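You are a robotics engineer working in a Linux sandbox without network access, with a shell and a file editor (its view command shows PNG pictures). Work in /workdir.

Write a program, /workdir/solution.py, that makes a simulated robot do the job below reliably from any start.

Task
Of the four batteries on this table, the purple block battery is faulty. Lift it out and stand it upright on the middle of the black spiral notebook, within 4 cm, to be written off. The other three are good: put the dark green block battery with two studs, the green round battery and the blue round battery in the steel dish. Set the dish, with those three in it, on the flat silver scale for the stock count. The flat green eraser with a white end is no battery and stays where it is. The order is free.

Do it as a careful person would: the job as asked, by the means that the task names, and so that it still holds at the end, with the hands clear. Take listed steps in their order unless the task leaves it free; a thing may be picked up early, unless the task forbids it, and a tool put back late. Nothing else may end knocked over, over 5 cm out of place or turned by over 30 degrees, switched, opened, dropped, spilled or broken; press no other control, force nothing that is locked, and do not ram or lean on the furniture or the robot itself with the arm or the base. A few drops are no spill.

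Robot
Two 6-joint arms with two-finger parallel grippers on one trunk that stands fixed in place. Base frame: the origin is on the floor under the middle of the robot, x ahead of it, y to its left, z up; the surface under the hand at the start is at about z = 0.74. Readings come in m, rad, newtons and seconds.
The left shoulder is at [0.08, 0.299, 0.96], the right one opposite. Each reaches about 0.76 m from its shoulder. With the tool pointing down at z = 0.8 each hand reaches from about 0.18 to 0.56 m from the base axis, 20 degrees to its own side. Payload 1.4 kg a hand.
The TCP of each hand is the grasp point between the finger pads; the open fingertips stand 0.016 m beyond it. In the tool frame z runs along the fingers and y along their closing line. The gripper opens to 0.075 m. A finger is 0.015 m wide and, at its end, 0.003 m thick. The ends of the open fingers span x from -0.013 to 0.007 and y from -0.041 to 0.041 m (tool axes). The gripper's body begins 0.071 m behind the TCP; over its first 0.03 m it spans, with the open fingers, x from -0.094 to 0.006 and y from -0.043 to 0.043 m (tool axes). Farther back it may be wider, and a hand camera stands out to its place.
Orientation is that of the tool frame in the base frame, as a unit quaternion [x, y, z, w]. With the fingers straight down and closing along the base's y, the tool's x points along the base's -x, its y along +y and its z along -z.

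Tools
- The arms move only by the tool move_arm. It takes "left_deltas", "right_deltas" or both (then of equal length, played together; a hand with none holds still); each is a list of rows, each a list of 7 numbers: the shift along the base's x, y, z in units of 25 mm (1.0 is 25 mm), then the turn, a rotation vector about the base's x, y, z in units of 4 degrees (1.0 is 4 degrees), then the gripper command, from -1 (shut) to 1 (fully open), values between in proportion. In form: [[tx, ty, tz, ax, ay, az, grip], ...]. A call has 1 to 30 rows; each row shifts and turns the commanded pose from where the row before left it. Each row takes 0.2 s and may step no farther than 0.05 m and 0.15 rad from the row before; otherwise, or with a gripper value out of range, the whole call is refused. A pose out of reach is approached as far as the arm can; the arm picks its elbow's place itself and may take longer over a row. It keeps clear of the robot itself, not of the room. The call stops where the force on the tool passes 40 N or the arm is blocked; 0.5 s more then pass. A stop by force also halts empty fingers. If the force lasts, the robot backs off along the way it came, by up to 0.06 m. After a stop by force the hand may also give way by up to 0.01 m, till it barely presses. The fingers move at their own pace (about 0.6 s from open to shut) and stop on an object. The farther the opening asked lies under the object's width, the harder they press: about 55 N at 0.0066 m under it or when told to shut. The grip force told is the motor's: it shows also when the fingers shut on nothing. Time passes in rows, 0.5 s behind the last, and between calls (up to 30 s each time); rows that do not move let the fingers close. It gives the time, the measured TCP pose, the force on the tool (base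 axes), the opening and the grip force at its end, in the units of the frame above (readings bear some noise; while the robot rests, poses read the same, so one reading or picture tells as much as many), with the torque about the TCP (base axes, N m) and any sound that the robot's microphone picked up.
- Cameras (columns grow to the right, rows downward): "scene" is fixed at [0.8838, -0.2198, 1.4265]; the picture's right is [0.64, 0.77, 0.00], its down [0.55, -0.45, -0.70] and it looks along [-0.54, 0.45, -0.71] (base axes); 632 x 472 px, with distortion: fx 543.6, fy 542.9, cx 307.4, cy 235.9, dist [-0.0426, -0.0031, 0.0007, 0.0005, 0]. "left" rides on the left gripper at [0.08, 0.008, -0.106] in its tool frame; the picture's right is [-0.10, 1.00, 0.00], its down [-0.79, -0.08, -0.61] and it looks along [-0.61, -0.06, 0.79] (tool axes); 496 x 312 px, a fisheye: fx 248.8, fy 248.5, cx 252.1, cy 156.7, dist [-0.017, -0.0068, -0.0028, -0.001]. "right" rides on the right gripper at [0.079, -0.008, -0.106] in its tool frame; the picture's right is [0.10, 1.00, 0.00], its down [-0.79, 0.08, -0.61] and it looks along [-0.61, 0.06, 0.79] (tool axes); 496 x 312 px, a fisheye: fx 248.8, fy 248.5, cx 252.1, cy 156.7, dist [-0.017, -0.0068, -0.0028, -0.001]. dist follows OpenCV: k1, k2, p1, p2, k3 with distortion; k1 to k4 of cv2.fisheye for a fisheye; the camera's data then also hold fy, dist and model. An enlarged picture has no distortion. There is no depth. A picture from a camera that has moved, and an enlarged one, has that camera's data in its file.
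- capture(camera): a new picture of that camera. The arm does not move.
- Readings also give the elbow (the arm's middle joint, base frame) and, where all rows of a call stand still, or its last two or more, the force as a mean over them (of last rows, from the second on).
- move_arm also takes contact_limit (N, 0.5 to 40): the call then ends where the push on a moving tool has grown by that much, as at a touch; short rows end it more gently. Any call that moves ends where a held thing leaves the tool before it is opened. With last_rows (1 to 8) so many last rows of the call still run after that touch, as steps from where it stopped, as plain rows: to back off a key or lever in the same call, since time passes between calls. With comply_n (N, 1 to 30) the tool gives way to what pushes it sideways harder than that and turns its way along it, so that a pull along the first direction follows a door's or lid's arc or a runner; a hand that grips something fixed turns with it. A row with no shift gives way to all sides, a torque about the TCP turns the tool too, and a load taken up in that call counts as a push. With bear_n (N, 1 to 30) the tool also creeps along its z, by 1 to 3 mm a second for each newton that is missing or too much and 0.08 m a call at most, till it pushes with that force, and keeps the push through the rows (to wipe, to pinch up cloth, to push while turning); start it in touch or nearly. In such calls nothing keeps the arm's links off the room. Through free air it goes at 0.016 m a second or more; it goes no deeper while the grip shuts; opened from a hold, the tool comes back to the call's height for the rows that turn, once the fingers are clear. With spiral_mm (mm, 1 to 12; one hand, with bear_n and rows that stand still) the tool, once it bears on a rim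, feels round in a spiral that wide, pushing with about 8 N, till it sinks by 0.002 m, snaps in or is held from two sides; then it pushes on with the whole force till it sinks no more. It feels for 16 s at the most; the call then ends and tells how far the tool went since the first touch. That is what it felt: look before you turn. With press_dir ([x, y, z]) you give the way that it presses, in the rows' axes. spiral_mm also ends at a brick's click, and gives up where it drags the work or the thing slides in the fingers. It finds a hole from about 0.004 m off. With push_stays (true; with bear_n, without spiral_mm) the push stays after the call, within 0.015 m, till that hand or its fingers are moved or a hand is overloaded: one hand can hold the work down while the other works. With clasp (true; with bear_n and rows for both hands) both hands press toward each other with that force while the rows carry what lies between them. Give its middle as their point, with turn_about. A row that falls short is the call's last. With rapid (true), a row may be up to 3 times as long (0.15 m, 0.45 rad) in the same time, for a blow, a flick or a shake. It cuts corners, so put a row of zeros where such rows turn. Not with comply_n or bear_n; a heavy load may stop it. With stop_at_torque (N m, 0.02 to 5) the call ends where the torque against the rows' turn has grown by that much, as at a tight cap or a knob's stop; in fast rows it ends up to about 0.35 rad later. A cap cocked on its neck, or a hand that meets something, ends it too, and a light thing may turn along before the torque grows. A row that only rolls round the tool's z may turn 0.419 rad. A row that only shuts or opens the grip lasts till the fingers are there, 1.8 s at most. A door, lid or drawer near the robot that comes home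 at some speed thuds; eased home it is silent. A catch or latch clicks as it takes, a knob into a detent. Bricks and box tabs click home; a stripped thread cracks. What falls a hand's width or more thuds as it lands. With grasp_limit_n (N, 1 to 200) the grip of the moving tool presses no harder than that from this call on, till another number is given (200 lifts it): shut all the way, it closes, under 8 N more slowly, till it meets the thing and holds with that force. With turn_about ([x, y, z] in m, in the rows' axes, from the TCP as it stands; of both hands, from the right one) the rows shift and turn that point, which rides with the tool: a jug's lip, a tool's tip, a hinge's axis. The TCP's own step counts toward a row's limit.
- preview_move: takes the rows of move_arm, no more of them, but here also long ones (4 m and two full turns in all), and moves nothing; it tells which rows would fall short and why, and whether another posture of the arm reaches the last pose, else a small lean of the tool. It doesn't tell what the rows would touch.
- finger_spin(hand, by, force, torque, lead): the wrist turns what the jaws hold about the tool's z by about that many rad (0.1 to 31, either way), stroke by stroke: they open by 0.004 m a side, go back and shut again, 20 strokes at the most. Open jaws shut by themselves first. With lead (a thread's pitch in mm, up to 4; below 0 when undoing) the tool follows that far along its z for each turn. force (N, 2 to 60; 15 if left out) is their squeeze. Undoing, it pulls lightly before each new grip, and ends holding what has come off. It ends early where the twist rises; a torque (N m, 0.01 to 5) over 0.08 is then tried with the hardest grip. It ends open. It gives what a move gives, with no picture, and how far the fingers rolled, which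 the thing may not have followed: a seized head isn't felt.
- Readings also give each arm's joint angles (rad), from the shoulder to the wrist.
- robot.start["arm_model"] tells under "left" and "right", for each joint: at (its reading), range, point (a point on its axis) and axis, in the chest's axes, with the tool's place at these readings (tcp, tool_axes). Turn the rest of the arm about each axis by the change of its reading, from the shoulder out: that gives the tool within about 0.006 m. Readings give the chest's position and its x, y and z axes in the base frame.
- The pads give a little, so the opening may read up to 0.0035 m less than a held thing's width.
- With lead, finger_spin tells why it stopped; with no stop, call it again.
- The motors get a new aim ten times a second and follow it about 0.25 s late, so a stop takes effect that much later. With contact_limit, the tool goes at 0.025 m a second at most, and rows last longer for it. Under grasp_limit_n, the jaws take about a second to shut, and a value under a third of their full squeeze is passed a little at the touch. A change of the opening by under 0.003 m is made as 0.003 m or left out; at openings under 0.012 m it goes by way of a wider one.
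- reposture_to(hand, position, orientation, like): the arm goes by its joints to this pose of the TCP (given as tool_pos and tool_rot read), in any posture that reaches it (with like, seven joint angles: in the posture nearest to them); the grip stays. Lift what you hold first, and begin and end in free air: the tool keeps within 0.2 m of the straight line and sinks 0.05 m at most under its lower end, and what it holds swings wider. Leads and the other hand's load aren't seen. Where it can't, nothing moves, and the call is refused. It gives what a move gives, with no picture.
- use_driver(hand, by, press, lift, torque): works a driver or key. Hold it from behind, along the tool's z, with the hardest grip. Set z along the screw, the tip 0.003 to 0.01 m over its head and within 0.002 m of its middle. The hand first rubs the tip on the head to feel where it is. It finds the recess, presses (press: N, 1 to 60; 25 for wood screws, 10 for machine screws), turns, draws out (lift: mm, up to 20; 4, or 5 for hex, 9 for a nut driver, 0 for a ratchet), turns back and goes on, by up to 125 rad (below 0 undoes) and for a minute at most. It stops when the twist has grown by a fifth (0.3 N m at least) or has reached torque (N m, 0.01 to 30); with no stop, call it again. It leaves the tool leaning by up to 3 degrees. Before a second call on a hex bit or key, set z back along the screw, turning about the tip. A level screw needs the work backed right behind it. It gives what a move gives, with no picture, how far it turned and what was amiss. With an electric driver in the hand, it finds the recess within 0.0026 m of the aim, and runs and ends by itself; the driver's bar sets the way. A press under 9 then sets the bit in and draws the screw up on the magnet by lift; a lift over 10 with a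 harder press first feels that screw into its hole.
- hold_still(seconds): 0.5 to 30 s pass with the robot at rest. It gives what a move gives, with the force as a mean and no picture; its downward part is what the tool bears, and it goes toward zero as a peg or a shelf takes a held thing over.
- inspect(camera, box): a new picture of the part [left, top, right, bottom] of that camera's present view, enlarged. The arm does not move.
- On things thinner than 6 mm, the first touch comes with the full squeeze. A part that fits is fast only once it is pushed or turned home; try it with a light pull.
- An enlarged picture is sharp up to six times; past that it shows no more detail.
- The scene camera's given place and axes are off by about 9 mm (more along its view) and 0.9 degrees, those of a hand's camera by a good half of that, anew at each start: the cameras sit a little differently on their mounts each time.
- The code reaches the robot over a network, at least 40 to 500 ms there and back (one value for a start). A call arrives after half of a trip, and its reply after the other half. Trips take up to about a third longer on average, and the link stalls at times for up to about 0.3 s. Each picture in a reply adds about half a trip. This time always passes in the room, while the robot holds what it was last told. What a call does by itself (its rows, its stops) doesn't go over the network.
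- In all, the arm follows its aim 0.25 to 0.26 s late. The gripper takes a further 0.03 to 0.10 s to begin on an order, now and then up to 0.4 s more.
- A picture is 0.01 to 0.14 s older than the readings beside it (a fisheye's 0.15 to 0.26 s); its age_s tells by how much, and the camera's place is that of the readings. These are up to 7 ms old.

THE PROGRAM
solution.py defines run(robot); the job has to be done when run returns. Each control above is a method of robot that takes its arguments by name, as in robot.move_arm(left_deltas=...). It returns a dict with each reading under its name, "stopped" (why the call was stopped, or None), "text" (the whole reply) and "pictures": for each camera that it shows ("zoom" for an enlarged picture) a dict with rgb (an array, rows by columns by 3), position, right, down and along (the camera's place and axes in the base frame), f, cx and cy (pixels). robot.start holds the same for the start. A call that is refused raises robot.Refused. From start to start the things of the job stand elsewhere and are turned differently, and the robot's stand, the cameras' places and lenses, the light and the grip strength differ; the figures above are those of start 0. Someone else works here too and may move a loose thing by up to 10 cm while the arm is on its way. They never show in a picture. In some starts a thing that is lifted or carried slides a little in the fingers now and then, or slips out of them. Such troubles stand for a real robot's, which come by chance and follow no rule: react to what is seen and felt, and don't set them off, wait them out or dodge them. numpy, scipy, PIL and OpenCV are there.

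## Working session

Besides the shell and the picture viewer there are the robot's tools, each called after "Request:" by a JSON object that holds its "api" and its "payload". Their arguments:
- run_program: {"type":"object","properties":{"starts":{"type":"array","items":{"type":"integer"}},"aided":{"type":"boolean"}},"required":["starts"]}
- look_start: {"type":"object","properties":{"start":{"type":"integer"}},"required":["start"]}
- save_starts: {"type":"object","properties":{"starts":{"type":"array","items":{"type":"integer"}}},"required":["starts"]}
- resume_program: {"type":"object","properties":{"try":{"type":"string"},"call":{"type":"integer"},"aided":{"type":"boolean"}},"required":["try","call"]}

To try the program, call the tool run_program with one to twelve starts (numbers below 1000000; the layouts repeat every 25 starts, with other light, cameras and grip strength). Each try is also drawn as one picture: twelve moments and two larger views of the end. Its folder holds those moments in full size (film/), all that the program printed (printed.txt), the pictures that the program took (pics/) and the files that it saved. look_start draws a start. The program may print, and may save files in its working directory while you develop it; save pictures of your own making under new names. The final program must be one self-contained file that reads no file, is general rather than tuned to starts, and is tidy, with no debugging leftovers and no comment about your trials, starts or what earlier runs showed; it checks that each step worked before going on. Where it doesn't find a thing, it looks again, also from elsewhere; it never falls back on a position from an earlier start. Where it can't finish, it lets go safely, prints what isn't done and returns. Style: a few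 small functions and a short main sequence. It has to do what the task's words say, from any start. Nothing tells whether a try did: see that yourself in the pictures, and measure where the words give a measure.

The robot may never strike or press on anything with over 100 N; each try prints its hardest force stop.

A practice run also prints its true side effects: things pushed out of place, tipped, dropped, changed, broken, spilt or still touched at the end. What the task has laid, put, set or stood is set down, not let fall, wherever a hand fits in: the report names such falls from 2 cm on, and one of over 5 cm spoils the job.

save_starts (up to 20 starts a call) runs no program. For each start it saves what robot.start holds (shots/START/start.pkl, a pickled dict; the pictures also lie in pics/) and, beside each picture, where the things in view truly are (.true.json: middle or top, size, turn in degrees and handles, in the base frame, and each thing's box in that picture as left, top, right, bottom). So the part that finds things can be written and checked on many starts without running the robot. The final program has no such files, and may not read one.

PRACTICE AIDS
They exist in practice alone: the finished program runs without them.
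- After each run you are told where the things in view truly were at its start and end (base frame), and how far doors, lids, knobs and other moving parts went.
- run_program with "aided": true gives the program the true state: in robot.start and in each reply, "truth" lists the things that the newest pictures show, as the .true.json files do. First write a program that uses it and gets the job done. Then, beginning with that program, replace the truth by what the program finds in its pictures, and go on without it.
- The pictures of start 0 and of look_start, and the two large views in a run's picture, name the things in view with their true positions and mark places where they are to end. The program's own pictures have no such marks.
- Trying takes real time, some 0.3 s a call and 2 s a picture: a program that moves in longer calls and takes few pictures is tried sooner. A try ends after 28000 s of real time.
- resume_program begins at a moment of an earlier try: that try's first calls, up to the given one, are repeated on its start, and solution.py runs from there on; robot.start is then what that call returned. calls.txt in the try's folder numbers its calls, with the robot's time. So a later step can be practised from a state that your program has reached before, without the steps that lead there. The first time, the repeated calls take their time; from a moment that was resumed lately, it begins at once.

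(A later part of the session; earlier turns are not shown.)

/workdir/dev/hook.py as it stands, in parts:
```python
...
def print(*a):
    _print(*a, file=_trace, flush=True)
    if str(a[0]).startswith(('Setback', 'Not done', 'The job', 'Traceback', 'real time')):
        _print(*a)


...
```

Request:
{"api": "run_program", "payload": {"starts": [400,402,404,406,409,412,415,417,419,420,422,424]}}

```text
start 400: the program ran to its end; ended at 317 s after 213 calls; force stops 0; side effects: none; picture: runs/021_start400/film.png
truly, at the start (base frame, m): purple nine volt battery middle [0.462, 0.253, 0.764], turned -7.0 degrees; notebook middle [0.5, 0.481, 0.746], turned 11.0 degrees; green nine volt battery middle [0.293, 0.202, 0.764], turned 11.0 degrees; steel parts dish middle [0.585, 0.214, 0.761], turned 91.0 degrees; aa battery middle [0.39, 0.315, 0.747], turned -119.0 degrees; aa battery middle [0.383, 0.12, 0.747], turned 127.0 degrees; bench scale pan top [0.548, 0.038, 0.758], turned -90.0 degrees; eraser middle [0.35, 0.018, 0.746], turned -90.0 degrees; bench scale tare button middle [0.444, -0.017, 0.759], slid to -0.0 (shut 0.0, open 0.002); bench scale middle [0.53, 0.038, 0.749], turned -90.0 degrees
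truly, at the end (base frame, m): purple nine volt battery middle [0.496, 0.481, 0.777], turned 15.0 degrees; notebook middle [0.5, 0.481, 0.746], turned 11.0 degrees; green nine volt battery middle [0.56, 0.026, 0.796], turned -79.0 degrees; steel parts dish middle [0.552, 0.032, 0.779], turned 45.0 degrees; aa battery middle [0.546, 0.011, 0.779], turned 120.0 degrees; aa battery middle [0.572, 0.078, 0.779], turned 157.0 degrees; bench scale pan top [0.548, 0.038, 0.758], turned -90.0 degrees
truly, parts that move: bench scale tare button slides from 0 (shut) to 2 (open) mm: -0 at the start, -0 to -0 on the way, -0 at the end; far swivel chair seat turns from 0 (shut) to 360 (open) degrees: 0 at the start, 0 to 0 on the way, 0 at the end
The job is done.

start 402: the program ran to its end; ended at 390 s after 233 calls; force stops 0; side effects: none; picture: runs/021_start402/film.png
truly, at the start (base frame, m): purple nine volt battery middle [0.371, -0.044, 0.764], turned 93.0 degrees; notebook middle [0.443, 0.302, 0.746], turned 125.0 degrees; green nine volt battery middle [0.365, -0.103, 0.764], turned -16.0 degrees; steel parts dish middle [0.514, -0.058, 0.761], turned 68.0 degrees; aa battery middle [0.366, 0.007, 0.747], turned -137.0 degrees; aa battery middle [0.277, -0.121, 0.747], turned -79.0 degrees; bench scale pan top [0.518, -0.26, 0.758], turned -90.0 degrees; eraser middle [0.32, -0.28, 0.746], turned -90.0 degrees; bench scale tare button middle [0.414, -0.315, 0.759], slid to -0.0 (shut 0.0, open 0.002); bench scale middle [0.5, -0.26, 0.749], turned -90.0 degrees
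truly, at the end (base frame, m): purple nine volt battery middle [0.439, 0.306, 0.777], turned 171.0 degrees; notebook middle [0.443, 0.302, 0.746], turned 125.0 degrees; green nine volt battery middle [0.523, -0.267, 0.796], turned -64.0 degrees; steel parts dish middle [0.515, -0.253, 0.779], turned 54.0 degrees; aa battery middle [0.546, -0.216, 0.779], turned 140.0 degrees; aa battery middle [0.501, -0.261, 0.779], turned 115.0 degrees; bench scale pan top [0.518, -0.26, 0.758], turned -90.0 degrees; eraser middle [0.32, -0.28, 0.746], turned -90.0 degrees
truly, parts that move: bench scale tare button slides from 0 (shut) to 2 (open) mm: -0 at the start, -0 to -0 on the way, -0 at the end
The job is done.

start 404: the program ran to its end; ended at 597 s after 291 calls; force stops 0; side effects: none; picture: runs/021_start404/film.png
truly, at the start (base frame, m): purple nine volt battery middle [0.376, -0.001, 0.764], turned 118.0 degrees; notebook middle [0.514, 0.121, 0.746], turned -170.0 degrees; green nine volt battery middle [0.31, -0.32, 0.764], turned 48.0 degrees; steel parts dish middle [0.595, -0.121, 0.761], turned 105.0 degrees; aa battery middle [0.407, -0.051, 0.747], turned -165.0 degrees; aa battery middle [0.3, -0.267, 0.747], turned 175.0 degrees; bench scale pan top [0.548, -0.334, 0.758], turned -90.0 degrees; eraser middle [0.35, -0.354, 0.746], turned -90.0 degrees; bench scale tare button middle [0.444, -0.389, 0.759], slid to -0.0 (shut 0.0, open 0.002); bench scale middle [0.53, -0.334, 0.749], turned -90.0 degrees
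truly, at the end (base frame, m): purple nine volt battery middle [0.575, 0.188, 0.777], turned 166.0 degrees; notebook middle [0.571, 0.183, 0.746], turned -165.0 degrees; green nine volt battery middle [0.592, -0.308, 0.796], turned 37.0 degrees; steel parts dish middle [0.552, -0.333, 0.779], turned 109.0 degrees; aa battery middle [0.571, -0.345, 0.779], turned -137.0 degrees; aa battery middle [0.568, -0.38, 0.779], turned -161.0 degrees; bench scale pan top [0.548, -0.334, 0.758], turned -90.0 degrees; eraser middle [0.35, -0.354, 0.746], turned -90.0 degrees
truly, parts that move: bench scale tare button slides from 0 (shut) to 2 (open) mm: -0 at the start, -0 to -0 on the way, -0 at the end; far swivel chair seat turns from 0 (shut) to 360 (open) degrees: 0 at the start, 0 to 0 on the way, 0 at the end
Setback: there is no room for the purple block battery on the notebook
The job is done.

start 406: the program ran to its end; ended at 430 s after 276 calls; force stops 0; side effects: none; picture: runs/021_start406/film.png
truly, at the start (base frame, m): purple nine volt battery middle [0.428, 0.082, 0.764], turned 165.0 degrees; notebook middle [0.446, 0.323, 0.746], turned 66.0 degrees; green nine volt battery middle [0.253, 0.038, 0.764], turned -126.0 degrees; steel parts dish middle [0.581, 0.059, 0.761], turned 123.0 degrees; aa battery middle [0.388, 0.154, 0.747], turned 145.0 degrees; aa battery middle [0.248, -0.095, 0.747], turned 159.0 degrees; bench scale pan top [0.498, -0.156, 0.758], turned -90.0 degrees; eraser middle [0.3, -0.176, 0.746], turned -90.0 degrees; bench scale tare button middle [0.394, -0.211, 0.759], slid to -0.0 (shut 0.0, open 0.002); bench scale middle [0.48, -0.156, 0.749], turned -90.0 degrees
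truly, at the end (base frame, m): purple nine volt battery middle [0.453, 0.324, 0.777], turned -89.0 degrees; notebook middle [0.446, 0.323, 0.746], turned 66.0 degrees; green nine volt battery middle [0.522, -0.162, 0.796], turned -49.0 degrees; steel parts dish middle [0.495, -0.16, 0.779], turned 83.0 degrees; aa battery middle [0.503, -0.175, 0.779], turned 110.0 degrees; aa battery middle [0.491, -0.118, 0.779], turned 6.0 degrees; bench scale pan top [0.498, -0.156, 0.758], turned -90.0 degrees
truly, parts that move: bench scale tare button slides from 0 (shut) to 2 (open) mm: -0 at the start, -0 to -0 on the way, -0 at the end; far swivel chair seat turns from 0 (shut) to 360 (open) degrees: 0 at the start, 0 to 0 on the way, 0 at the end
The job is done.

start 409: the program ran to its end; ended at 327 s after 221 calls; force stops 0; side effects: none; picture: runs/021_start409/film.png
truly, at the start (base frame, m): purple nine volt battery middle [0.332, -0.128, 0.764], turned -150.0 degrees; notebook middle [0.461, 0.121, 0.746], turned 104.0 degrees; green nine volt battery middle [0.38, -0.296, 0.764], turned -27.0 degrees; steel parts dish middle [0.538, -0.108, 0.761], turned -23.0 degrees; aa battery middle [0.306, -0.073, 0.747], turned 157.0 degrees; aa battery middle [0.281, -0.246, 0.747], turned -54.0 degrees; bench scale pan top [0.548, -0.361, 0.758], turned -90.0 degrees; eraser middle [0.35, -0.381, 0.746], turned -90.0 degrees; bench scale tare button middle [0.444, -0.416, 0.759], slid to -0.0 (shut 0.0, open 0.002); bench scale middle [0.53, -0.361, 0.749], turned -90.0 degrees
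truly, at the end (base frame, m): purple nine volt battery middle [0.465, 0.118, 0.777], turned -123.0 degrees; notebook middle [0.461, 0.121, 0.746], turned 104.0 degrees; green nine volt battery middle [0.56, -0.374, 0.796], turned 17.0 degrees; steel parts dish middle [0.557, -0.357, 0.779], turned -71.0 degrees; aa battery middle [0.568, -0.339, 0.779], turned 148.0 degrees; aa battery middle [0.528, -0.349, 0.779], turned -90.0 degrees; bench scale pan top [0.548, -0.361, 0.758], turned -90.0 degrees; eraser middle [0.35, -0.381, 0.746], turned -90.0 degrees
truly, parts that move: bench scale tare button slides from 0 (shut) to 2 (open) mm: -0 at the start, -0 to -0 on the way, -0 at the end
The job is done.

start 412: the program ran to its end; ended at 502 s after 233 calls; force stops 0; side effects: none; picture: runs/021_start412/film.png
truly, at the start (base frame, m): purple nine volt battery middle [0.368, 0.071, 0.764], turned 126.0 degrees; notebook middle [0.46, 0.262, 0.746], turned 64.0 degrees; green nine volt battery middle [0.384, -0.099, 0.764], turned -74.0 degrees; steel parts dish middle [0.659, 0.029, 0.761], turned -26.0 degrees; aa battery middle [0.445, 0.058, 0.747], turned -90.0 degrees; aa battery middle [0.326, -0.173, 0.747], turned -164.0 degrees; bench scale pan top [0.598, -0.246, 0.758], turned -90.0 degrees; eraser middle [0.4, -0.266, 0.746], turned -90.0 degrees; bench scale tare button middle [0.494, -0.301, 0.759], slid to -0.0 (shut 0.0, open 0.002); bench scale middle [0.58, -0.246, 0.749], turned -90.0 degrees
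truly, at the end (base frame, m): purple nine volt battery middle [0.471, 0.275, 0.777], turned 89.0 degrees; notebook middle [0.46, 0.262, 0.746], turned 64.0 degrees; green nine volt battery middle [0.61, -0.237, 0.796], turned -76.0 degrees; steel parts dish middle [0.597, -0.236, 0.779], turned -74.0 degrees; aa battery middle [0.587, -0.28, 0.779], turned 152.0 degrees; aa battery middle [0.574, -0.208, 0.779], turned -135.0 degrees; bench scale pan top [0.598, -0.246, 0.758], turned -90.0 degrees
truly, parts that move: bench scale tare button slides from 0 (shut) to 2 (open) mm: -0 at the start, -0 to -0 on the way, -0 at the end; far swivel chair seat turns from 0 (shut) to 360 (open) degrees: 0 at the start, 0 to 0 on the way, 0 at the end
The job is done.

start 415: the program ran to its end; ended at 398 s after 220 calls; force stops 0; side effects: none; picture: runs/021_start415/film.png
truly, at the start (base frame, m): purple nine volt battery middle [0.283, -0.022, 0.764], turned 60.0 degrees; notebook middle [0.372, 0.21, 0.746], turned 87.0 degrees; green nine volt battery middle [0.254, -0.148, 0.764], turned 147.0 degrees; steel parts dish middle [0.5, -0.02, 0.761], turned 93.0 degrees; aa battery middle [0.283, 0.047, 0.747], turned -115.0 degrees; aa battery middle [0.23, -0.088, 0.747], turned 14.0 degrees; bench scale pan top [0.498, -0.254, 0.758], turned -90.0 degrees; eraser middle [0.3, -0.274, 0.746], turned -90.0 degrees; bench scale tare button middle [0.394, -0.309, 0.759], slid to -0.0 (shut 0.0, open 0.002); bench scale middle [0.48, -0.254, 0.749], turned -90.0 degrees
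truly, at the end (base frame, m): purple nine volt battery middle [0.364, 0.216, 0.777], turned -137.0 degrees; notebook middle [0.372, 0.21, 0.746], turned 87.0 degrees; green nine volt battery middle [0.515, -0.283, 0.796], turned -32.0 degrees; steel parts dish middle [0.494, -0.269, 0.779], turned 90.0 degrees; aa battery middle [0.495, -0.258, 0.779], turned -10.0 degrees; aa battery middle [0.494, -0.289, 0.779], turned 130.0 degrees; bench scale pan top [0.498, -0.254, 0.758], turned -90.0 degrees; eraser middle [0.3, -0.274, 0.746], turned -90.0 degrees
truly, parts that move: bench scale tare button slides from 0 (shut) to 2 (open) mm: -0 at the start, -0 to -0 on the way, -0 at the end
The job is done.

start 417: the program ran to its end; ended at 428 s after 273 calls; force stops 0; side effects: none; picture: runs/021_start417/film.png
truly, at the start (base frame, m): purple nine volt battery middle [0.362, -0.076, 0.764], turned 1.0 degrees; notebook middle [0.428, 0.223, 0.746], turned -43.0 degrees; green nine volt battery middle [0.256, -0.124, 0.764], turned -155.0 degrees; steel parts dish middle [0.578, -0.09, 0.761], turned -156.0 degrees; aa battery middle [0.357, 0.002, 0.747], turned -131.0 degrees; aa battery middle [0.223, -0.227, 0.747], turned -32.0 degrees; bench scale pan top [0.498, -0.289, 0.758], turned -90.0 degrees; bench scale tare button middle [0.394, -0.344, 0.759], slid to -0.0 (shut 0.0, open 0.002); eraser middle [0.3, -0.309, 0.746], turned -90.0 degrees; bench scale middle [0.48, -0.289, 0.749], turned -90.0 degrees
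truly, at the end (base frame, m): purple nine volt battery middle [0.428, 0.221, 0.777], turned -17.0 degrees; notebook middle [0.428, 0.223, 0.746], turned -43.0 degrees; green nine volt battery middle [0.504, -0.289, 0.796], turned -59.0 degrees; steel parts dish middle [0.495, -0.29, 0.779], turned -179.0 degrees; aa battery middle [0.487, -0.333, 0.779], turned 165.0 degrees; aa battery middle [0.46, -0.3, 0.779], turned 74.0 degrees; bench scale pan top [0.498, -0.289, 0.758], turned -90.0 degrees; eraser middle [0.3, -0.309, 0.746], turned -90.0 degrees; bench scale tare button middle [0.394, -0.344, 0.759], slid to -0.0 (shut 0.0, open 0.002)
truly, parts that move: bench scale tare button slides from 0 (shut) to 2 (open) mm: -0 at the start, -0 to -0 on the way, -0 at the end
The job is done.

start 419: the program ran to its end; ended at 404 s after 225 calls; force stops 0; side effects: none; picture: runs/021_start419/film.png
truly, at the start (base frame, m): purple nine volt battery middle [0.269, 0.004, 0.764], turned 131.0 degrees; notebook middle [0.352, 0.318, 0.746], turned 133.0 degrees; green nine volt battery middle [0.287, -0.1, 0.764], turned 135.0 degrees; steel parts dish middle [0.553, -0.01, 0.761], turned -110.0 degrees; aa battery middle [0.255, 0.064, 0.747], turned -59.0 degrees; aa battery middle [0.23, -0.104, 0.747], turned 111.0 degrees; bench scale pan top [0.461, -0.21, 0.758], turned -90.0 degrees; eraser middle [0.263, -0.23, 0.746], turned -90.0 degrees; bench scale tare button middle [0.357, -0.265, 0.759], slid to -0.0 (shut 0.0, open 0.002); bench scale middle [0.443, -0.21, 0.749], turned -90.0 degrees
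truly, at the end (base frame, m): purple nine volt battery middle [0.352, 0.314, 0.777], turned -106.0 degrees; notebook middle [0.352, 0.318, 0.746], turned 133.0 degrees; green nine volt battery middle [0.474, -0.212, 0.796], turned -137.0 degrees; steel parts dish middle [0.461, -0.218, 0.779], turned -112.0 degrees; aa battery middle [0.484, -0.226, 0.779], turned -139.0 degrees; aa battery middle [0.447, -0.22, 0.779], turned 96.0 degrees; bench scale pan top [0.461, -0.21, 0.758], turned -90.0 degrees
truly, parts that move: bench scale tare button slides from 0 (shut) to 2 (open) mm: -0 at the start, -0 to -0 on the way, -0 at the end; far swivel chair seat turns from 0 (shut) to 360 (open) degrees: 0 at the start, 0 to 0 on the way, 0 at the end
The job is done.

start 420: the program ran to its end; ended at 357 s after 221 calls; force stops 0; side effects: none; picture: runs/021_start420/film.png
truly, at the start (base frame, m): purple nine volt battery middle [0.318, 0.116, 0.764], turned 20.0 degrees; notebook middle [0.465, 0.266, 0.746], turned 91.0 degrees; green nine volt battery middle [0.309, -0.065, 0.764], turned 138.0 degrees; steel parts dish middle [0.528, 0.03, 0.761], turned 45.0 degrees; aa battery middle [0.292, 0.047, 0.747], turned 81.0 degrees; aa battery middle [0.345, -0.118, 0.747], turned -24.0 degrees; bench scale pan top [0.548, -0.183, 0.758], turned -90.0 degrees; eraser middle [0.35, -0.203, 0.746], turned -90.0 degrees; bench scale tare button middle [0.444, -0.238, 0.759], slid to -0.0 (shut 0.0, open 0.002); bench scale middle [0.53, -0.183, 0.749], turned -90.0 degrees
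truly, at the end (base frame, m): purple nine volt battery middle [0.466, 0.268, 0.777], turned -88.0 degrees; notebook middle [0.465, 0.266, 0.746], turned 91.0 degrees; green nine volt battery middle [0.59, -0.193, 0.796], turned 98.0 degrees; steel parts dish middle [0.543, -0.184, 0.779], turned 8.0 degrees; aa battery middle [0.565, -0.184, 0.779], turned 100.0 degrees; aa battery middle [0.573, -0.15, 0.779], turned -43.0 degrees; bench scale pan top [0.548, -0.183, 0.758], turned -90.0 degrees
truly, parts that move: bench scale tare button slides from 0 (shut) to 2 (open) mm: -0 at the start, -0 to -0 on the way, -0 at the end
The job is done.

start 422: the program ran to its end; ended at 319 s after 211 calls; force stops 0; side effects: none; picture: runs/021_start422/film.png
truly, at the start (base frame, m): purple nine volt battery middle [0.388, -0.181, 0.764], turned -112.0 degrees; notebook middle [0.561, 0.082, 0.746], turned -159.0 degrees; green nine volt battery middle [0.364, -0.238, 0.764], turned 161.0 degrees; steel parts dish middle [0.535, -0.192, 0.761], turned 26.0 degrees; aa battery middle [0.274, -0.147, 0.747], turned -99.0 degrees; aa battery middle [0.379, -0.339, 0.747], turned 36.0 degrees; bench scale pan top [0.548, -0.398, 0.758], turned -90.0 degrees; eraser middle [0.35, -0.418, 0.746], turned -90.0 degrees; bench scale tare button middle [0.444, -0.453, 0.759], slid to -0.0 (shut 0.0, open 0.002); bench scale middle [0.53, -0.398, 0.749], turned -90.0 degrees
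truly, at the end (base frame, m): purple nine volt battery middle [0.572, 0.073, 0.777], turned -122.0 degrees; notebook middle [0.561, 0.082, 0.746], turned -159.0 degrees; green nine volt battery middle [0.574, -0.39, 0.796], turned 107.0 degrees; steel parts dish middle [0.554, -0.399, 0.779], turned 45.0 degrees; aa battery middle [0.545, -0.393, 0.779], turned -120.0 degrees; aa battery middle [0.562, -0.442, 0.779], turned 10.0 degrees; bench scale pan top [0.548, -0.398, 0.758], turned -90.0 degrees; eraser middle [0.35, -0.418, 0.746], turned -90.0 degrees; bench scale tare button middle [0.444, -0.453, 0.759], slid to -0.0 (shut 0.0, open 0.002)
truly, parts that move: bench scale tare button slides from 0 (shut) to 2 (open) mm: -0 at the start, -0 to -0 on the way, -0 at the end; far swivel chair seat turns from 0 (shut) to 360 (open) degrees: 0 at the start, 0 to 0 on the way, 0 at the end
The job is done.

start 424: the program ran to its end; ended at 405 s after 257 calls; force stops 0; side effects: none; picture: runs/021_start424/film.png
truly, at the start (base frame, m): purple nine volt battery middle [0.403, 0.002, 0.764], turned 58.0 degrees; notebook middle [0.498, 0.275, 0.746], turned 89.0 degrees; green nine volt battery middle [0.383, -0.2, 0.764], turned -5.0 degrees; steel parts dish middle [0.569, -0.037, 0.761], turned 9.0 degrees; aa battery middle [0.278, -0.032, 0.747], turned -9.0 degrees; aa battery middle [0.297, -0.16, 0.747], turned 145.0 degrees; bench scale pan top [0.548, -0.29, 0.758], turned -90.0 degrees; eraser middle [0.35, -0.31, 0.746], turned -90.0 degrees; bench scale tare button middle [0.444, -0.345, 0.759], slid to -0.0 (shut 0.0, open 0.002); bench scale middle [0.53, -0.29, 0.749], turned -90.0 degrees
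truly, at the end (base frame, m): purple nine volt battery middle [0.503, 0.281, 0.777], turned 92.0 degrees; notebook middle [0.498, 0.275, 0.746], turned 89.0 degrees; green nine volt battery middle [0.565, -0.293, 0.796], turned 15.0 degrees; steel parts dish middle [0.555, -0.296, 0.779], turned -2.0 degrees; aa battery middle [0.536, -0.297, 0.779], turned 56.0 degrees; aa battery middle [0.549, -0.343, 0.779], turned 176.0 degrees; bench scale pan top [0.548, -0.29, 0.758], turned -90.0 degrees; eraser middle [0.35, -0.31, 0.746], turned -90.0 degrees
truly, parts that move: bench scale tare button slides from 0 (shut) to 2 (open) mm: -0 at the start, -0 to -0 on the way, -0 at the end
The job is done.
```

View /workdir/runs/021_start404/film.png

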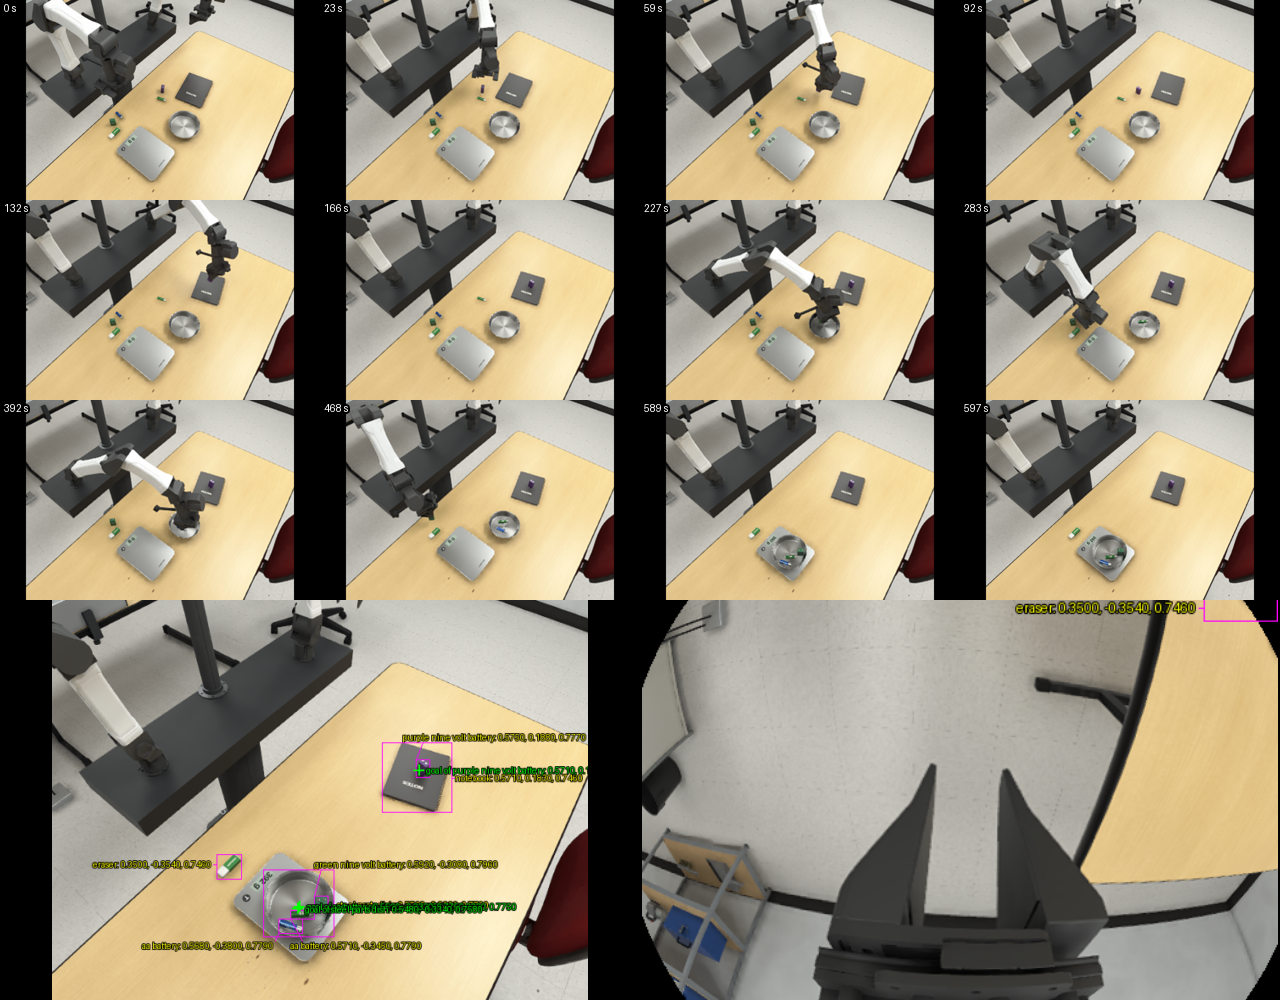

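```bash
cd /workdir; sed -n 1,45p runs/021_start404/calls.txt | cut -c1-110; ls runs/021_start404/pics | grep png | head -24 | tr '\n' ' '
```

```text
1 3.7 s move_arm
2 7.5 s move_arm
3 8.0 s capture
4 11.8 s inspect
5 12.8 s inspect
6 13.7 s inspect
7 14.6 s inspect
8 15.4 s inspect
9 23.2 s move_arm
10 23.6 s capture
11 24.3 s inspect
12 25.2 s inspect
13 27.3 s move_arm
14 29.4 s move_arm
15 29.9 s capture
16 30.8 s inspect
17 32.2 s move_arm
18 33.4 s move_arm
19 34.5 s move_arm
20 36.7 s move_arm
21 38.7 s move_arm
22 40.3 s move_arm
23 41.7 s move_arm
24 43.2 s move_arm
25 44.6 s move_arm
26 48.0 s move_arm
27 49.1 s move_arm
28 49.6 s capture
29 53.2 s move_arm
30 54.4 s move_arm
31 56.5 s move_arm
32 58.7 s move_arm
33 60.1 s move_arm
34 63.5 s move_arm
35 66.9 s move_arm
36 70.3 s move_arm
37 71.5 s move_arm
38 74.8 s move_arm
39 78.2 s move_arm
40 80.5 s move_arm
41 81.8 s move_arm
42 83.4 s move_arm
43 85.2 s move_arm
44 92.1 s move_arm
45 92.6 s capture
000_left.png 000_right.png 000_scene.png 004_scene.png 005_zoom.png 006_zoom.png 007_zoom.png 009_zoom.png 010_zoom.png 013_left.png 014_zoom.png 015_zoom.png 019_left.png 020_zoom.png 035_left.png 058_scene.png 059_zoom.png 060_zoom.png 062_zoom.png 063_zoom.png 064_zoom.png 067_left.png 068_zoom.png 069_zoom.png 
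```

Request:
{"api": "run_program", "payload": {"starts": [426,428,430,432,433,435,436,438,441,443,446,448]}}

```text
start 426: the program ran to its end; ended at 432 s after 240 calls; force stops 0; side effects: none; picture: runs/022_start426/film.png
truly, at the start (base frame, m): purple nine volt battery middle [0.388, 0.021, 0.764], turned 147.0 degrees; notebook middle [0.473, 0.317, 0.746], turned -80.0 degrees; green nine volt battery middle [0.367, -0.172, 0.764], turned 111.0 degrees; steel parts dish middle [0.585, -0.007, 0.761], turned 108.0 degrees; aa battery middle [0.446, 0.087, 0.747], turned -53.0 degrees; aa battery middle [0.407, -0.131, 0.747], turned 82.0 degrees; bench scale pan top [0.605, -0.21, 0.758], turned -90.0 degrees; eraser middle [0.407, -0.23, 0.746], turned -90.0 degrees; bench scale tare button middle [0.501, -0.265, 0.759], slid to -0.0 (shut 0.0, open 0.002); bench scale middle [0.587, -0.21, 0.749], turned -90.0 degrees
truly, at the end (base frame, m): purple nine volt battery middle [0.48, 0.317, 0.777], turned 89.0 degrees; notebook middle [0.473, 0.317, 0.746], turned -80.0 degrees; green nine volt battery middle [0.624, -0.215, 0.796], turned 116.0 degrees; steel parts dish middle [0.613, -0.211, 0.779], turned 88.0 degrees; aa battery middle [0.649, -0.177, 0.779], turned -48.0 degrees; aa battery middle [0.605, -0.216, 0.779], turned 105.0 degrees; bench scale pan top [0.605, -0.21, 0.758], turned -90.0 degrees
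truly, parts that move: bench scale tare button slides from 0 (shut) to 2 (open) mm: -0 at the start, -0 to -0 on the way, -0 at the end; far swivel chair seat turns from 0 (shut) to 360 (open) degrees: 0 at the start, 0 to 0 on the way, 0 at the end
The job is done.

start 428: the program ran to its end; ended at 423 s after 226 calls; force stops 0; side effects: none; picture: runs/022_start428/film.png
truly, at the start (base frame, m): purple nine volt battery middle [0.273, -0.145, 0.764], turned 53.0 degrees; notebook middle [0.391, 0.113, 0.746], turned -84.0 degrees; green nine volt battery middle [0.291, -0.188, 0.764], turned -161.0 degrees; steel parts dish middle [0.505, -0.114, 0.761], turned 81.0 degrees; aa battery middle [0.356, -0.051, 0.747], turned 126.0 degrees; aa battery middle [0.369, -0.25, 0.747], turned 68.0 degrees; bench scale pan top [0.548, -0.353, 0.758], turned -90.0 degrees; eraser middle [0.35, -0.373, 0.746], turned -90.0 degrees; bench scale tare button middle [0.444, -0.408, 0.759], slid to -0.0 (shut 0.0, open 0.002); bench scale middle [0.53, -0.353, 0.749], turned -90.0 degrees
truly, at the end (base frame, m): purple nine volt battery middle [0.403, 0.113, 0.777], turned -125.0 degrees; notebook middle [0.391, 0.113, 0.746], turned -84.0 degrees; green nine volt battery middle [0.555, -0.373, 0.796], turned 103.0 degrees; steel parts dish middle [0.552, -0.357, 0.779], turned 16.0 degrees; aa battery middle [0.587, -0.332, 0.779], turned -53.0 degrees; aa battery middle [0.535, -0.347, 0.779], turned -89.0 degrees; bench scale pan top [0.548, -0.353, 0.758], turned -90.0 degrees; eraser middle [0.35, -0.373, 0.746], turned -90.0 degrees
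truly, parts that move: bench scale tare button slides from 0 (shut) to 2 (open) mm: -0 at the start, -0 to -0 on the way, -0 at the end
The job is done.

start 430: the program ran to its end; ended at 388 s after 213 calls; force stops 0; side effects: none; picture: runs/022_start430/film.png
truly, at the start (base frame, m): purple nine volt battery middle [0.293, 0.271, 0.764], turned -107.0 degrees; notebook middle [0.475, 0.449, 0.746], turned 148.0 degrees; green nine volt battery middle [0.316, 0.191, 0.764], turned 164.0 degrees; steel parts dish middle [0.488, 0.141, 0.761], turned 2.0 degrees; aa battery middle [0.475, 0.259, 0.747], turned 105.0 degrees; aa battery middle [0.277, 0.073, 0.747], turned -176.0 degrees; bench scale pan top [0.548, -0.033, 0.758], turned -90.0 degrees; eraser middle [0.35, -0.053, 0.746], turned -90.0 degrees; bench scale tare button middle [0.444, -0.088, 0.759], slid to -0.0 (shut 0.0, open 0.002); bench scale middle [0.53, -0.033, 0.749], turned -90.0 degrees
truly, at the end (base frame, m): purple nine volt battery middle [0.463, 0.449, 0.777], turned -76.0 degrees; notebook middle [0.475, 0.449, 0.746], turned 148.0 degrees; green nine volt battery middle [0.542, -0.031, 0.796], turned 180.0 degrees; steel parts dish middle [0.558, -0.048, 0.779], turned 64.0 degrees; aa battery middle [0.594, -0.055, 0.779], turned -102.0 degrees; aa battery middle [0.542, -0.06, 0.779], turned 142.0 degrees; bench scale pan top [0.548, -0.033, 0.758], turned -90.0 degrees
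truly, parts that move: bench scale tare button slides from 0 (shut) to 2 (open) mm: -0 at the start, -0 to -0 on the way, -0 at the end
The job is done.

start 432: the program ran to its end; ended at 492 s after 247 calls; force stops 0; side effects: none; picture: runs/022_start432/film.png
truly, at the start (base frame, m): purple nine volt battery middle [0.268, 0.176, 0.764], turned -157.0 degrees; notebook middle [0.407, 0.428, 0.746], turned 164.0 degrees; green nine volt battery middle [0.242, -0.013, 0.764], turned 132.0 degrees; steel parts dish middle [0.504, 0.085, 0.761], turned -178.0 degrees; aa battery middle [0.301, 0.244, 0.747], turned 50.0 degrees; aa battery middle [0.25, -0.066, 0.747], turned -94.0 degrees; bench scale pan top [0.498, -0.14, 0.758], turned -90.0 degrees; eraser middle [0.3, -0.16, 0.746], turned -90.0 degrees; bench scale tare button middle [0.394, -0.195, 0.759], slid to -0.0 (shut 0.0, open 0.002); bench scale middle [0.48, -0.14, 0.749], turned -90.0 degrees
truly, at the end (base frame, m): purple nine volt battery middle [0.409, 0.429, 0.777], turned 105.0 degrees; notebook middle [0.407, 0.428, 0.746], turned 164.0 degrees; green nine volt battery middle [0.507, -0.133, 0.796], turned 109.0 degrees; steel parts dish middle [0.496, -0.161, 0.779], turned -111.0 degrees; aa battery middle [0.536, -0.185, 0.779], turned 67.0 degrees; aa battery middle [0.469, -0.176, 0.779], turned 101.0 degrees; bench scale pan top [0.498, -0.14, 0.758], turned -90.0 degrees
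truly, parts that move: bench scale tare button slides from 0 (shut) to 2 (open) mm: -0 at the start, -0 to -0 on the way, -0 at the end; far swivel chair seat turns from 0 (shut) to 360 (open) degrees: 0 at the start, 0 to 0 on the way, 0 at the end
The job is done.

start 433: the program ran to its end; ended at 332 s after 213 calls; force stops 0; side effects: none; picture: runs/022_start433/film.png
truly, at the start (base frame, m): purple nine volt battery middle [0.255, 0.246, 0.764], turned -12.0 degrees; notebook middle [0.388, 0.46, 0.746], turned -135.0 degrees; green nine volt battery middle [0.222, 0.09, 0.764], turned -179.0 degrees; steel parts dish middle [0.548, 0.128, 0.761], turned -91.0 degrees; aa battery middle [0.411, 0.231, 0.747], turned 166.0 degrees; aa battery middle [0.244, -0.058, 0.747], turned 179.0 degrees; bench scale pan top [0.498, -0.07, 0.758], turned -90.0 degrees; eraser middle [0.3, -0.09, 0.746], turned -90.0 degrees; bench scale tare button middle [0.394, -0.125, 0.759], slid to -0.0 (shut 0.0, open 0.002); bench scale middle [0.48, -0.07, 0.749], turned -90.0 degrees
truly, at the end (base frame, m): purple nine volt battery middle [0.392, 0.462, 0.777], turned 118.0 degrees; notebook middle [0.388, 0.46, 0.746], turned -135.0 degrees; green nine volt battery middle [0.507, -0.084, 0.796], turned -29.0 degrees; steel parts dish middle [0.504, -0.076, 0.779], turned -168.0 degrees; aa battery middle [0.542, -0.107, 0.779], turned 50.0 degrees; aa battery middle [0.498, -0.063, 0.779], turned 179.0 degrees; bench scale pan top [0.498, -0.07, 0.758], turned -90.0 degrees
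truly, parts that move: bench scale tare button slides from 0 (shut) to 2 (open) mm: -0 at the start, -0 to -0 on the way, -0 at the end; far swivel chair seat turns from 0 (shut) to 360 (open) degrees: 0 at the start, 0 to 0 on the way, 0 at the end
The job is done.

start 435: the program ran to its end; ended at 414 s after 228 calls; force stops 0; side effects: none; picture: runs/022_start435/film.png
truly, at the start (base frame, m): purple nine volt battery middle [0.281, -0.056, 0.764], turned -47.0 degrees; notebook middle [0.406, 0.209, 0.746], turned 178.0 degrees; green nine volt battery middle [0.354, -0.221, 0.764], turned 18.0 degrees; steel parts dish middle [0.512, -0.071, 0.761], turned 36.0 degrees; aa battery middle [0.364, -0.048, 0.747], turned 22.0 degrees; aa battery middle [0.278, -0.247, 0.747], turned 33.0 degrees; bench scale pan top [0.548, -0.348, 0.758], turned -90.0 degrees; eraser middle [0.35, -0.368, 0.746], turned -90.0 degrees; bench scale tare button middle [0.444, -0.403, 0.759], slid to -0.0 (shut 0.0, open 0.002); bench scale middle [0.53, -0.348, 0.749], turned -90.0 degrees
truly, at the end (base frame, m): purple nine volt battery middle [0.419, 0.221, 0.777], turned 162.0 degrees; notebook middle [0.406, 0.209, 0.746], turned 178.0 degrees; green nine volt battery middle [0.554, -0.337, 0.796], turned -38.0 degrees; steel parts dish middle [0.548, -0.349, 0.779], turned -4.0 degrees; aa battery middle [0.551, -0.398, 0.779], turned 4.0 degrees; aa battery middle [0.533, -0.33, 0.779], turned -114.0 degrees; bench scale pan top [0.548, -0.348, 0.758], turned -90.0 degrees; eraser middle [0.35, -0.368, 0.746], turned -90.0 degrees
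truly, parts that move: bench scale tare button slides from 0 (shut) to 2 (open) mm: -0 at the start, -0 to -0 on the way, -0 at the end
The job is done.

start 436: the program ran to its end; ended at 379 s after 218 calls; force stops 0; side effects: none; picture: runs/022_start436/film.png
truly, at the start (base frame, m): purple nine volt battery middle [0.239, -0.132, 0.764], turned 154.0 degrees; notebook middle [0.449, 0.103, 0.746], turned -145.0 degrees; green nine volt battery middle [0.236, -0.322, 0.764], turned -72.0 degrees; steel parts dish middle [0.445, -0.203, 0.761], turned -177.0 degrees; aa battery middle [0.34, -0.084, 0.747], turned -134.0 degrees; aa battery middle [0.288, -0.259, 0.747], turned 164.0 degrees; bench scale pan top [0.498, -0.387, 0.758], turned -90.0 degrees; eraser middle [0.3, -0.407, 0.746], turned -90.0 degrees; bench scale tare button middle [0.394, -0.442, 0.759], slid to -0.0 (shut 0.0, open 0.002); bench scale middle [0.48, -0.387, 0.749], turned -90.0 degrees
truly, at the end (base frame, m): purple nine volt battery middle [0.455, 0.101, 0.777], turned -19.0 degrees; notebook middle [0.449, 0.103, 0.746], turned -145.0 degrees; green nine volt battery middle [0.489, -0.386, 0.796], turned -9.0 degrees; steel parts dish middle [0.498, -0.389, 0.779], turned -127.0 degrees; aa battery middle [0.53, -0.379, 0.779], turned -71.0 degrees; aa battery middle [0.495, -0.403, 0.779], turned 171.0 degrees; bench scale pan top [0.498, -0.387, 0.758], turned -90.0 degrees; eraser middle [0.3, -0.407, 0.746], turned -90.0 degrees; bench scale tare button middle [0.394, -0.442, 0.759], slid to -0.0 (shut 0.0, open 0.002)
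truly, parts that move: bench scale tare button slides from 0 (shut) to 2 (open) mm: -0 at the start, -0 to -0 on the way, -0 at the end
The job is done.

start 438: the program ran to its end; ended at 391 s after 262 calls; force stops 0; side effects: none; picture: runs/022_start438/film.png
truly, at the start (base frame, m): purple nine volt battery middle [0.226, 0.239, 0.764], turned 4.0 degrees; notebook middle [0.362, 0.474, 0.746], turned 145.0 degrees; green nine volt battery middle [0.298, 0.11, 0.764], turned -37.0 degrees; steel parts dish middle [0.45, 0.158, 0.761], turned 93.0 degrees; aa battery middle [0.296, 0.193, 0.747], turned 25.0 degrees; aa battery middle [0.309, 0.055, 0.747], turned -115.0 degrees; bench scale pan top [0.498, -0.027, 0.758], turned -90.0 degrees; eraser middle [0.3, -0.047, 0.746], turned -90.0 degrees; bench scale tare button middle [0.394, -0.082, 0.759], slid to -0.0 (shut 0.0, open 0.002); bench scale middle [0.48, -0.027, 0.749], turned -90.0 degrees
truly, at the end (base frame, m): purple nine volt battery middle [0.356, 0.475, 0.777], turned 121.0 degrees; notebook middle [0.362, 0.474, 0.746], turned 145.0 degrees; green nine volt battery middle [0.545, -0.058, 0.796], turned 41.0 degrees; steel parts dish middle [0.506, -0.028, 0.779], turned 148.0 degrees; aa battery middle [0.536, -0.046, 0.779], turned 42.0 degrees; aa battery middle [0.508, -0.076, 0.779], turned 2.0 degrees; bench scale pan top [0.498, -0.027, 0.758], turned -90.0 degrees
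truly, parts that move: bench scale tare button slides from 0 (shut) to 2 (open) mm: -0 at the start, -0 to -0 on the way, -0 at the end; far swivel chair seat turns from 0 (shut) to 360 (open) degrees: 0 at the start, 0 to 0 on the way, 0 at the end
Setback: the right arm does not get to where it was sent
Setback: the left arm was stopped in row 7 (left hand): the held thing left the tool; the commanded pose is now the measured one
The job is done.

start 441: the program ran to its end; ended at 353 s after 228 calls; force stops 0; side effects: none; picture: runs/022_start441/film.png
truly, at the start (base frame, m): purple nine volt battery middle [0.269, -0.078, 0.764], turned -7.0 degrees; notebook middle [0.389, 0.17, 0.746], turned 147.0 degrees; green nine volt battery middle [0.238, -0.17, 0.764], turned 58.0 degrees; steel parts dish middle [0.401, -0.066, 0.761], turned -75.0 degrees; aa battery middle [0.224, 0.037, 0.747], turned -37.0 degrees; aa battery middle [0.258, -0.239, 0.747], turned 107.0 degrees; bench scale pan top [0.415, -0.26, 0.758], turned -90.0 degrees; bench scale tare button middle [0.311, -0.315, 0.759], slid to -0.0 (shut 0.0, open 0.002); eraser middle [0.217, -0.28, 0.746], turned -90.0 degrees; bench scale middle [0.397, -0.26, 0.749], turned -90.0 degrees
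truly, at the end (base frame, m): purple nine volt battery middle [0.386, 0.181, 0.777], turned -13.0 degrees; notebook middle [0.389, 0.17, 0.746], turned 147.0 degrees; green nine volt battery middle [0.417, -0.273, 0.796], turned 153.0 degrees; steel parts dish middle [0.414, -0.269, 0.779], turned -130.0 degrees; aa battery middle [0.437, -0.229, 0.779], turned 159.0 degrees; aa battery middle [0.406, -0.287, 0.779], turned 148.0 degrees; bench scale pan top [0.415, -0.26, 0.758], turned -90.0 degrees; eraser middle [0.217, -0.28, 0.746], turned -90.0 degrees; bench scale tare button middle [0.311, -0.315, 0.759], slid to -0.0 (shut 0.0, open 0.002)
truly, parts that move: bench scale tare button slides from 0 (shut) to 2 (open) mm: -0 at the start, -0 to -0 on the way, -0 at the end
The job is done.

start 443: the program ran to its end; ended at 422 s after 220 calls; force stops 0; side effects: none; picture: runs/022_start443/film.png
truly, at the start (base frame, m): purple nine volt battery middle [0.289, -0.004, 0.764], turned 150.0 degrees; notebook middle [0.426, 0.355, 0.746], turned -71.0 degrees; green nine volt battery middle [0.315, -0.096, 0.764], turned 97.0 degrees; steel parts dish middle [0.531, 0.001, 0.761], turned 113.0 degrees; aa battery middle [0.391, 0.02, 0.747], turned 168.0 degrees; aa battery middle [0.275, -0.145, 0.747], turned -92.0 degrees; bench scale pan top [0.482, -0.21, 0.758], turned -90.0 degrees; eraser middle [0.284, -0.23, 0.746], turned -90.0 degrees; bench scale tare button middle [0.378, -0.265, 0.759], slid to -0.0 (shut 0.0, open 0.002); bench scale middle [0.464, -0.21, 0.749], turned -90.0 degrees
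truly, at the end (base frame, m): purple nine volt battery middle [0.423, 0.355, 0.777], turned 107.0 degrees; notebook middle [0.426, 0.355, 0.746], turned -71.0 degrees; green nine volt battery middle [0.487, -0.199, 0.796], turned 137.0 degrees; steel parts dish middle [0.477, -0.209, 0.779], turned 106.0 degrees; aa battery middle [0.488, -0.222, 0.779], turned -169.0 degrees; aa battery middle [0.462, -0.19, 0.779], turned -130.0 degrees; bench scale pan top [0.482, -0.21, 0.758], turned -90.0 degrees; eraser middle [0.284, -0.23, 0.746], turned -90.0 degrees
truly, parts that move: bench scale tare button slides from 0 (shut) to 2 (open) mm: -0 at the start, -0 to -0 on the way, -0 at the end
The job is done.

start 446: the program ran to its end; ended at 374 s after 215 calls; force stops 0; side effects: none; picture: runs/022_start446/film.png
truly, at the start (base frame, m): purple nine volt battery middle [0.333, -0.034, 0.764], turned 119.0 degrees; notebook middle [0.384, 0.202, 0.746], turned -115.0 degrees; green nine volt battery middle [0.349, -0.136, 0.764], turned 22.0 degrees; steel parts dish middle [0.528, -0.095, 0.761], turned -25.0 degrees; aa battery middle [0.272, 0.015, 0.747], turned 145.0 degrees; aa battery middle [0.29, -0.226, 0.747], turned 51.0 degrees; bench scale pan top [0.498, -0.299, 0.758], turned -90.0 degrees; eraser middle [0.3, -0.319, 0.746], turned -90.0 degrees; bench scale tare button middle [0.394, -0.354, 0.759], slid to -0.0 (shut 0.0, open 0.002); bench scale middle [0.48, -0.299, 0.749], turned -90.0 degrees
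truly, at the end (base frame, m): purple nine volt battery middle [0.384, 0.207, 0.777], turned -118.0 degrees; notebook middle [0.384, 0.202, 0.746], turned -115.0 degrees; green nine volt battery middle [0.509, -0.299, 0.796], turned 19.0 degrees; steel parts dish middle [0.504, -0.299, 0.779], turned -58.0 degrees; aa battery middle [0.533, -0.263, 0.779], turned -41.0 degrees; aa battery middle [0.482, -0.294, 0.779], turned -71.0 degrees; bench scale pan top [0.498, -0.299, 0.758], turned -90.0 degrees; eraser middle [0.3, -0.319, 0.746], turned -90.0 degrees
truly, parts that move: bench scale tare button slides from 0 (shut) to 2 (open) mm: -0 at the start, -0 to -0 on the way, -0 at the end
The job is done.

start 448: the program ran to its end; ended at 396 s after 228 calls; force stops 0; side effects: none; picture: runs/022_start448/film.png
truly, at the start (base frame, m): purple nine volt battery middle [0.286, 0.07, 0.764], turned 63.0 degrees; notebook middle [0.505, 0.234, 0.746], turned 52.0 degrees; green nine volt battery middle [0.383, -0.001, 0.764], turned 173.0 degrees; steel parts dish middle [0.543, -0.044, 0.761], turned 72.0 degrees; aa battery middle [0.268, -0.041, 0.747], turned 120.0 degrees; aa battery middle [0.384, -0.067, 0.747], turned -47.0 degrees; bench scale pan top [0.543, -0.26, 0.758], turned -90.0 degrees; eraser middle [0.345, -0.28, 0.746], turned -90.0 degrees; bench scale tare button middle [0.439, -0.315, 0.759], slid to -0.0 (shut 0.0, open 0.002); bench scale middle [0.525, -0.26, 0.749], turned -90.0 degrees
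truly, at the end (base frame, m): purple nine volt battery middle [0.513, 0.233, 0.777], turned 88.0 degrees; notebook middle [0.505, 0.234, 0.746], turned 52.0 degrees; green nine volt battery middle [0.577, -0.276, 0.796], turned -146.0 degrees; steel parts dish middle [0.552, -0.252, 0.779], turned 37.0 degrees; aa battery middle [0.547, -0.261, 0.779], turned -3.0 degrees; aa battery middle [0.521, -0.276, 0.779], turned -36.0 degrees; bench scale pan top [0.543, -0.26, 0.758], turned -90.0 degrees
truly, parts that move: bench scale tare button slides from 0 (shut) to 2 (open) mm: -0 at the start, -0 to -0 on the way, -0 at the end; far swivel chair seat turns from 0 (shut) to 360 (open) degrees: 0 at the start, 0 to 0 on the way, 0 at the end
The job is done.
```

View /workdir/runs/022_start438/film.png

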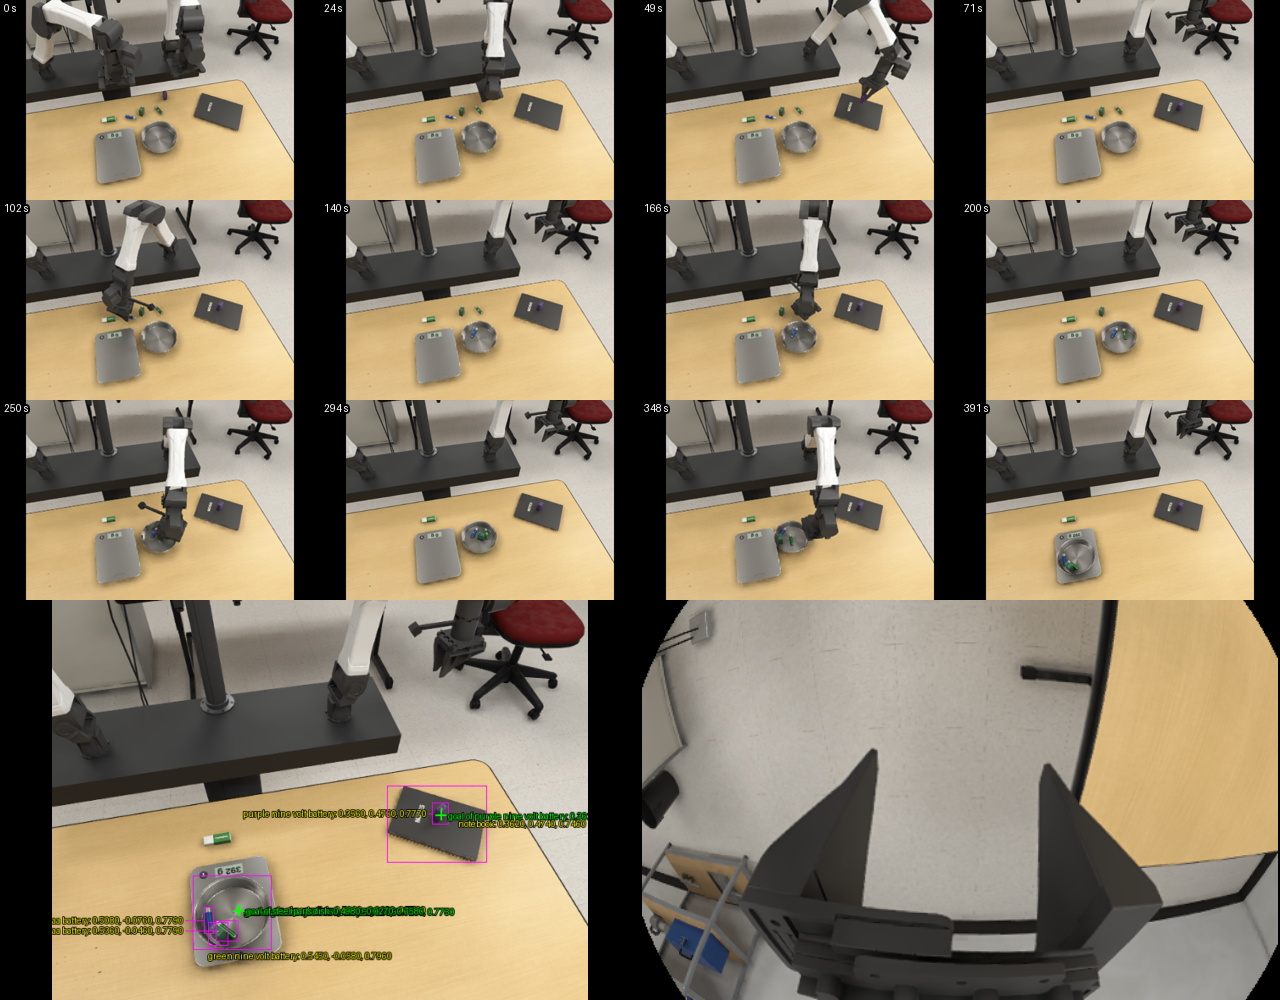

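```bash
cd /workdir; cmp solution.py runs/022_start438/solution.py && echo same; python3 - <<'EOF'
import glob,cv2,numpy as np
calls=[l.split() for l in open('runs/022_start438/calls.txt')]
print([c[:2] for c in calls if c[-1]=='capture'][-14:])
fs=sorted(glob.glob('runs/022_start438/pics/*_scene.png')); print([f.split('/')[-1][:3] for f in fs])
ims=[cv2.resize(cv2.imread(f),(316,236),interpolation=cv2.INTER_AREA) for f in fs[-8:]]
cv2.imwrite('dev/v.png',np.vstack([np.hstack(ims[:4]),np.hstack(ims[4:])]))
EOF
```

```text
same
[['144', '214.4'], ['156', '230.7'], ['171', '253.4'], ['175', '259.1'], ['180', '266.8'], ['184', '269.6'], ['197', '293.7'], ['202', '303.9'], ['207', '309.8'], ['220', '329.2'], ['227', '340.0'], ['233', '345.8'], ['246', '360.8'], ['259', '386.7']]
['000', '004', '054', '106', '156', '203', '227', '252', '279', '293']
```

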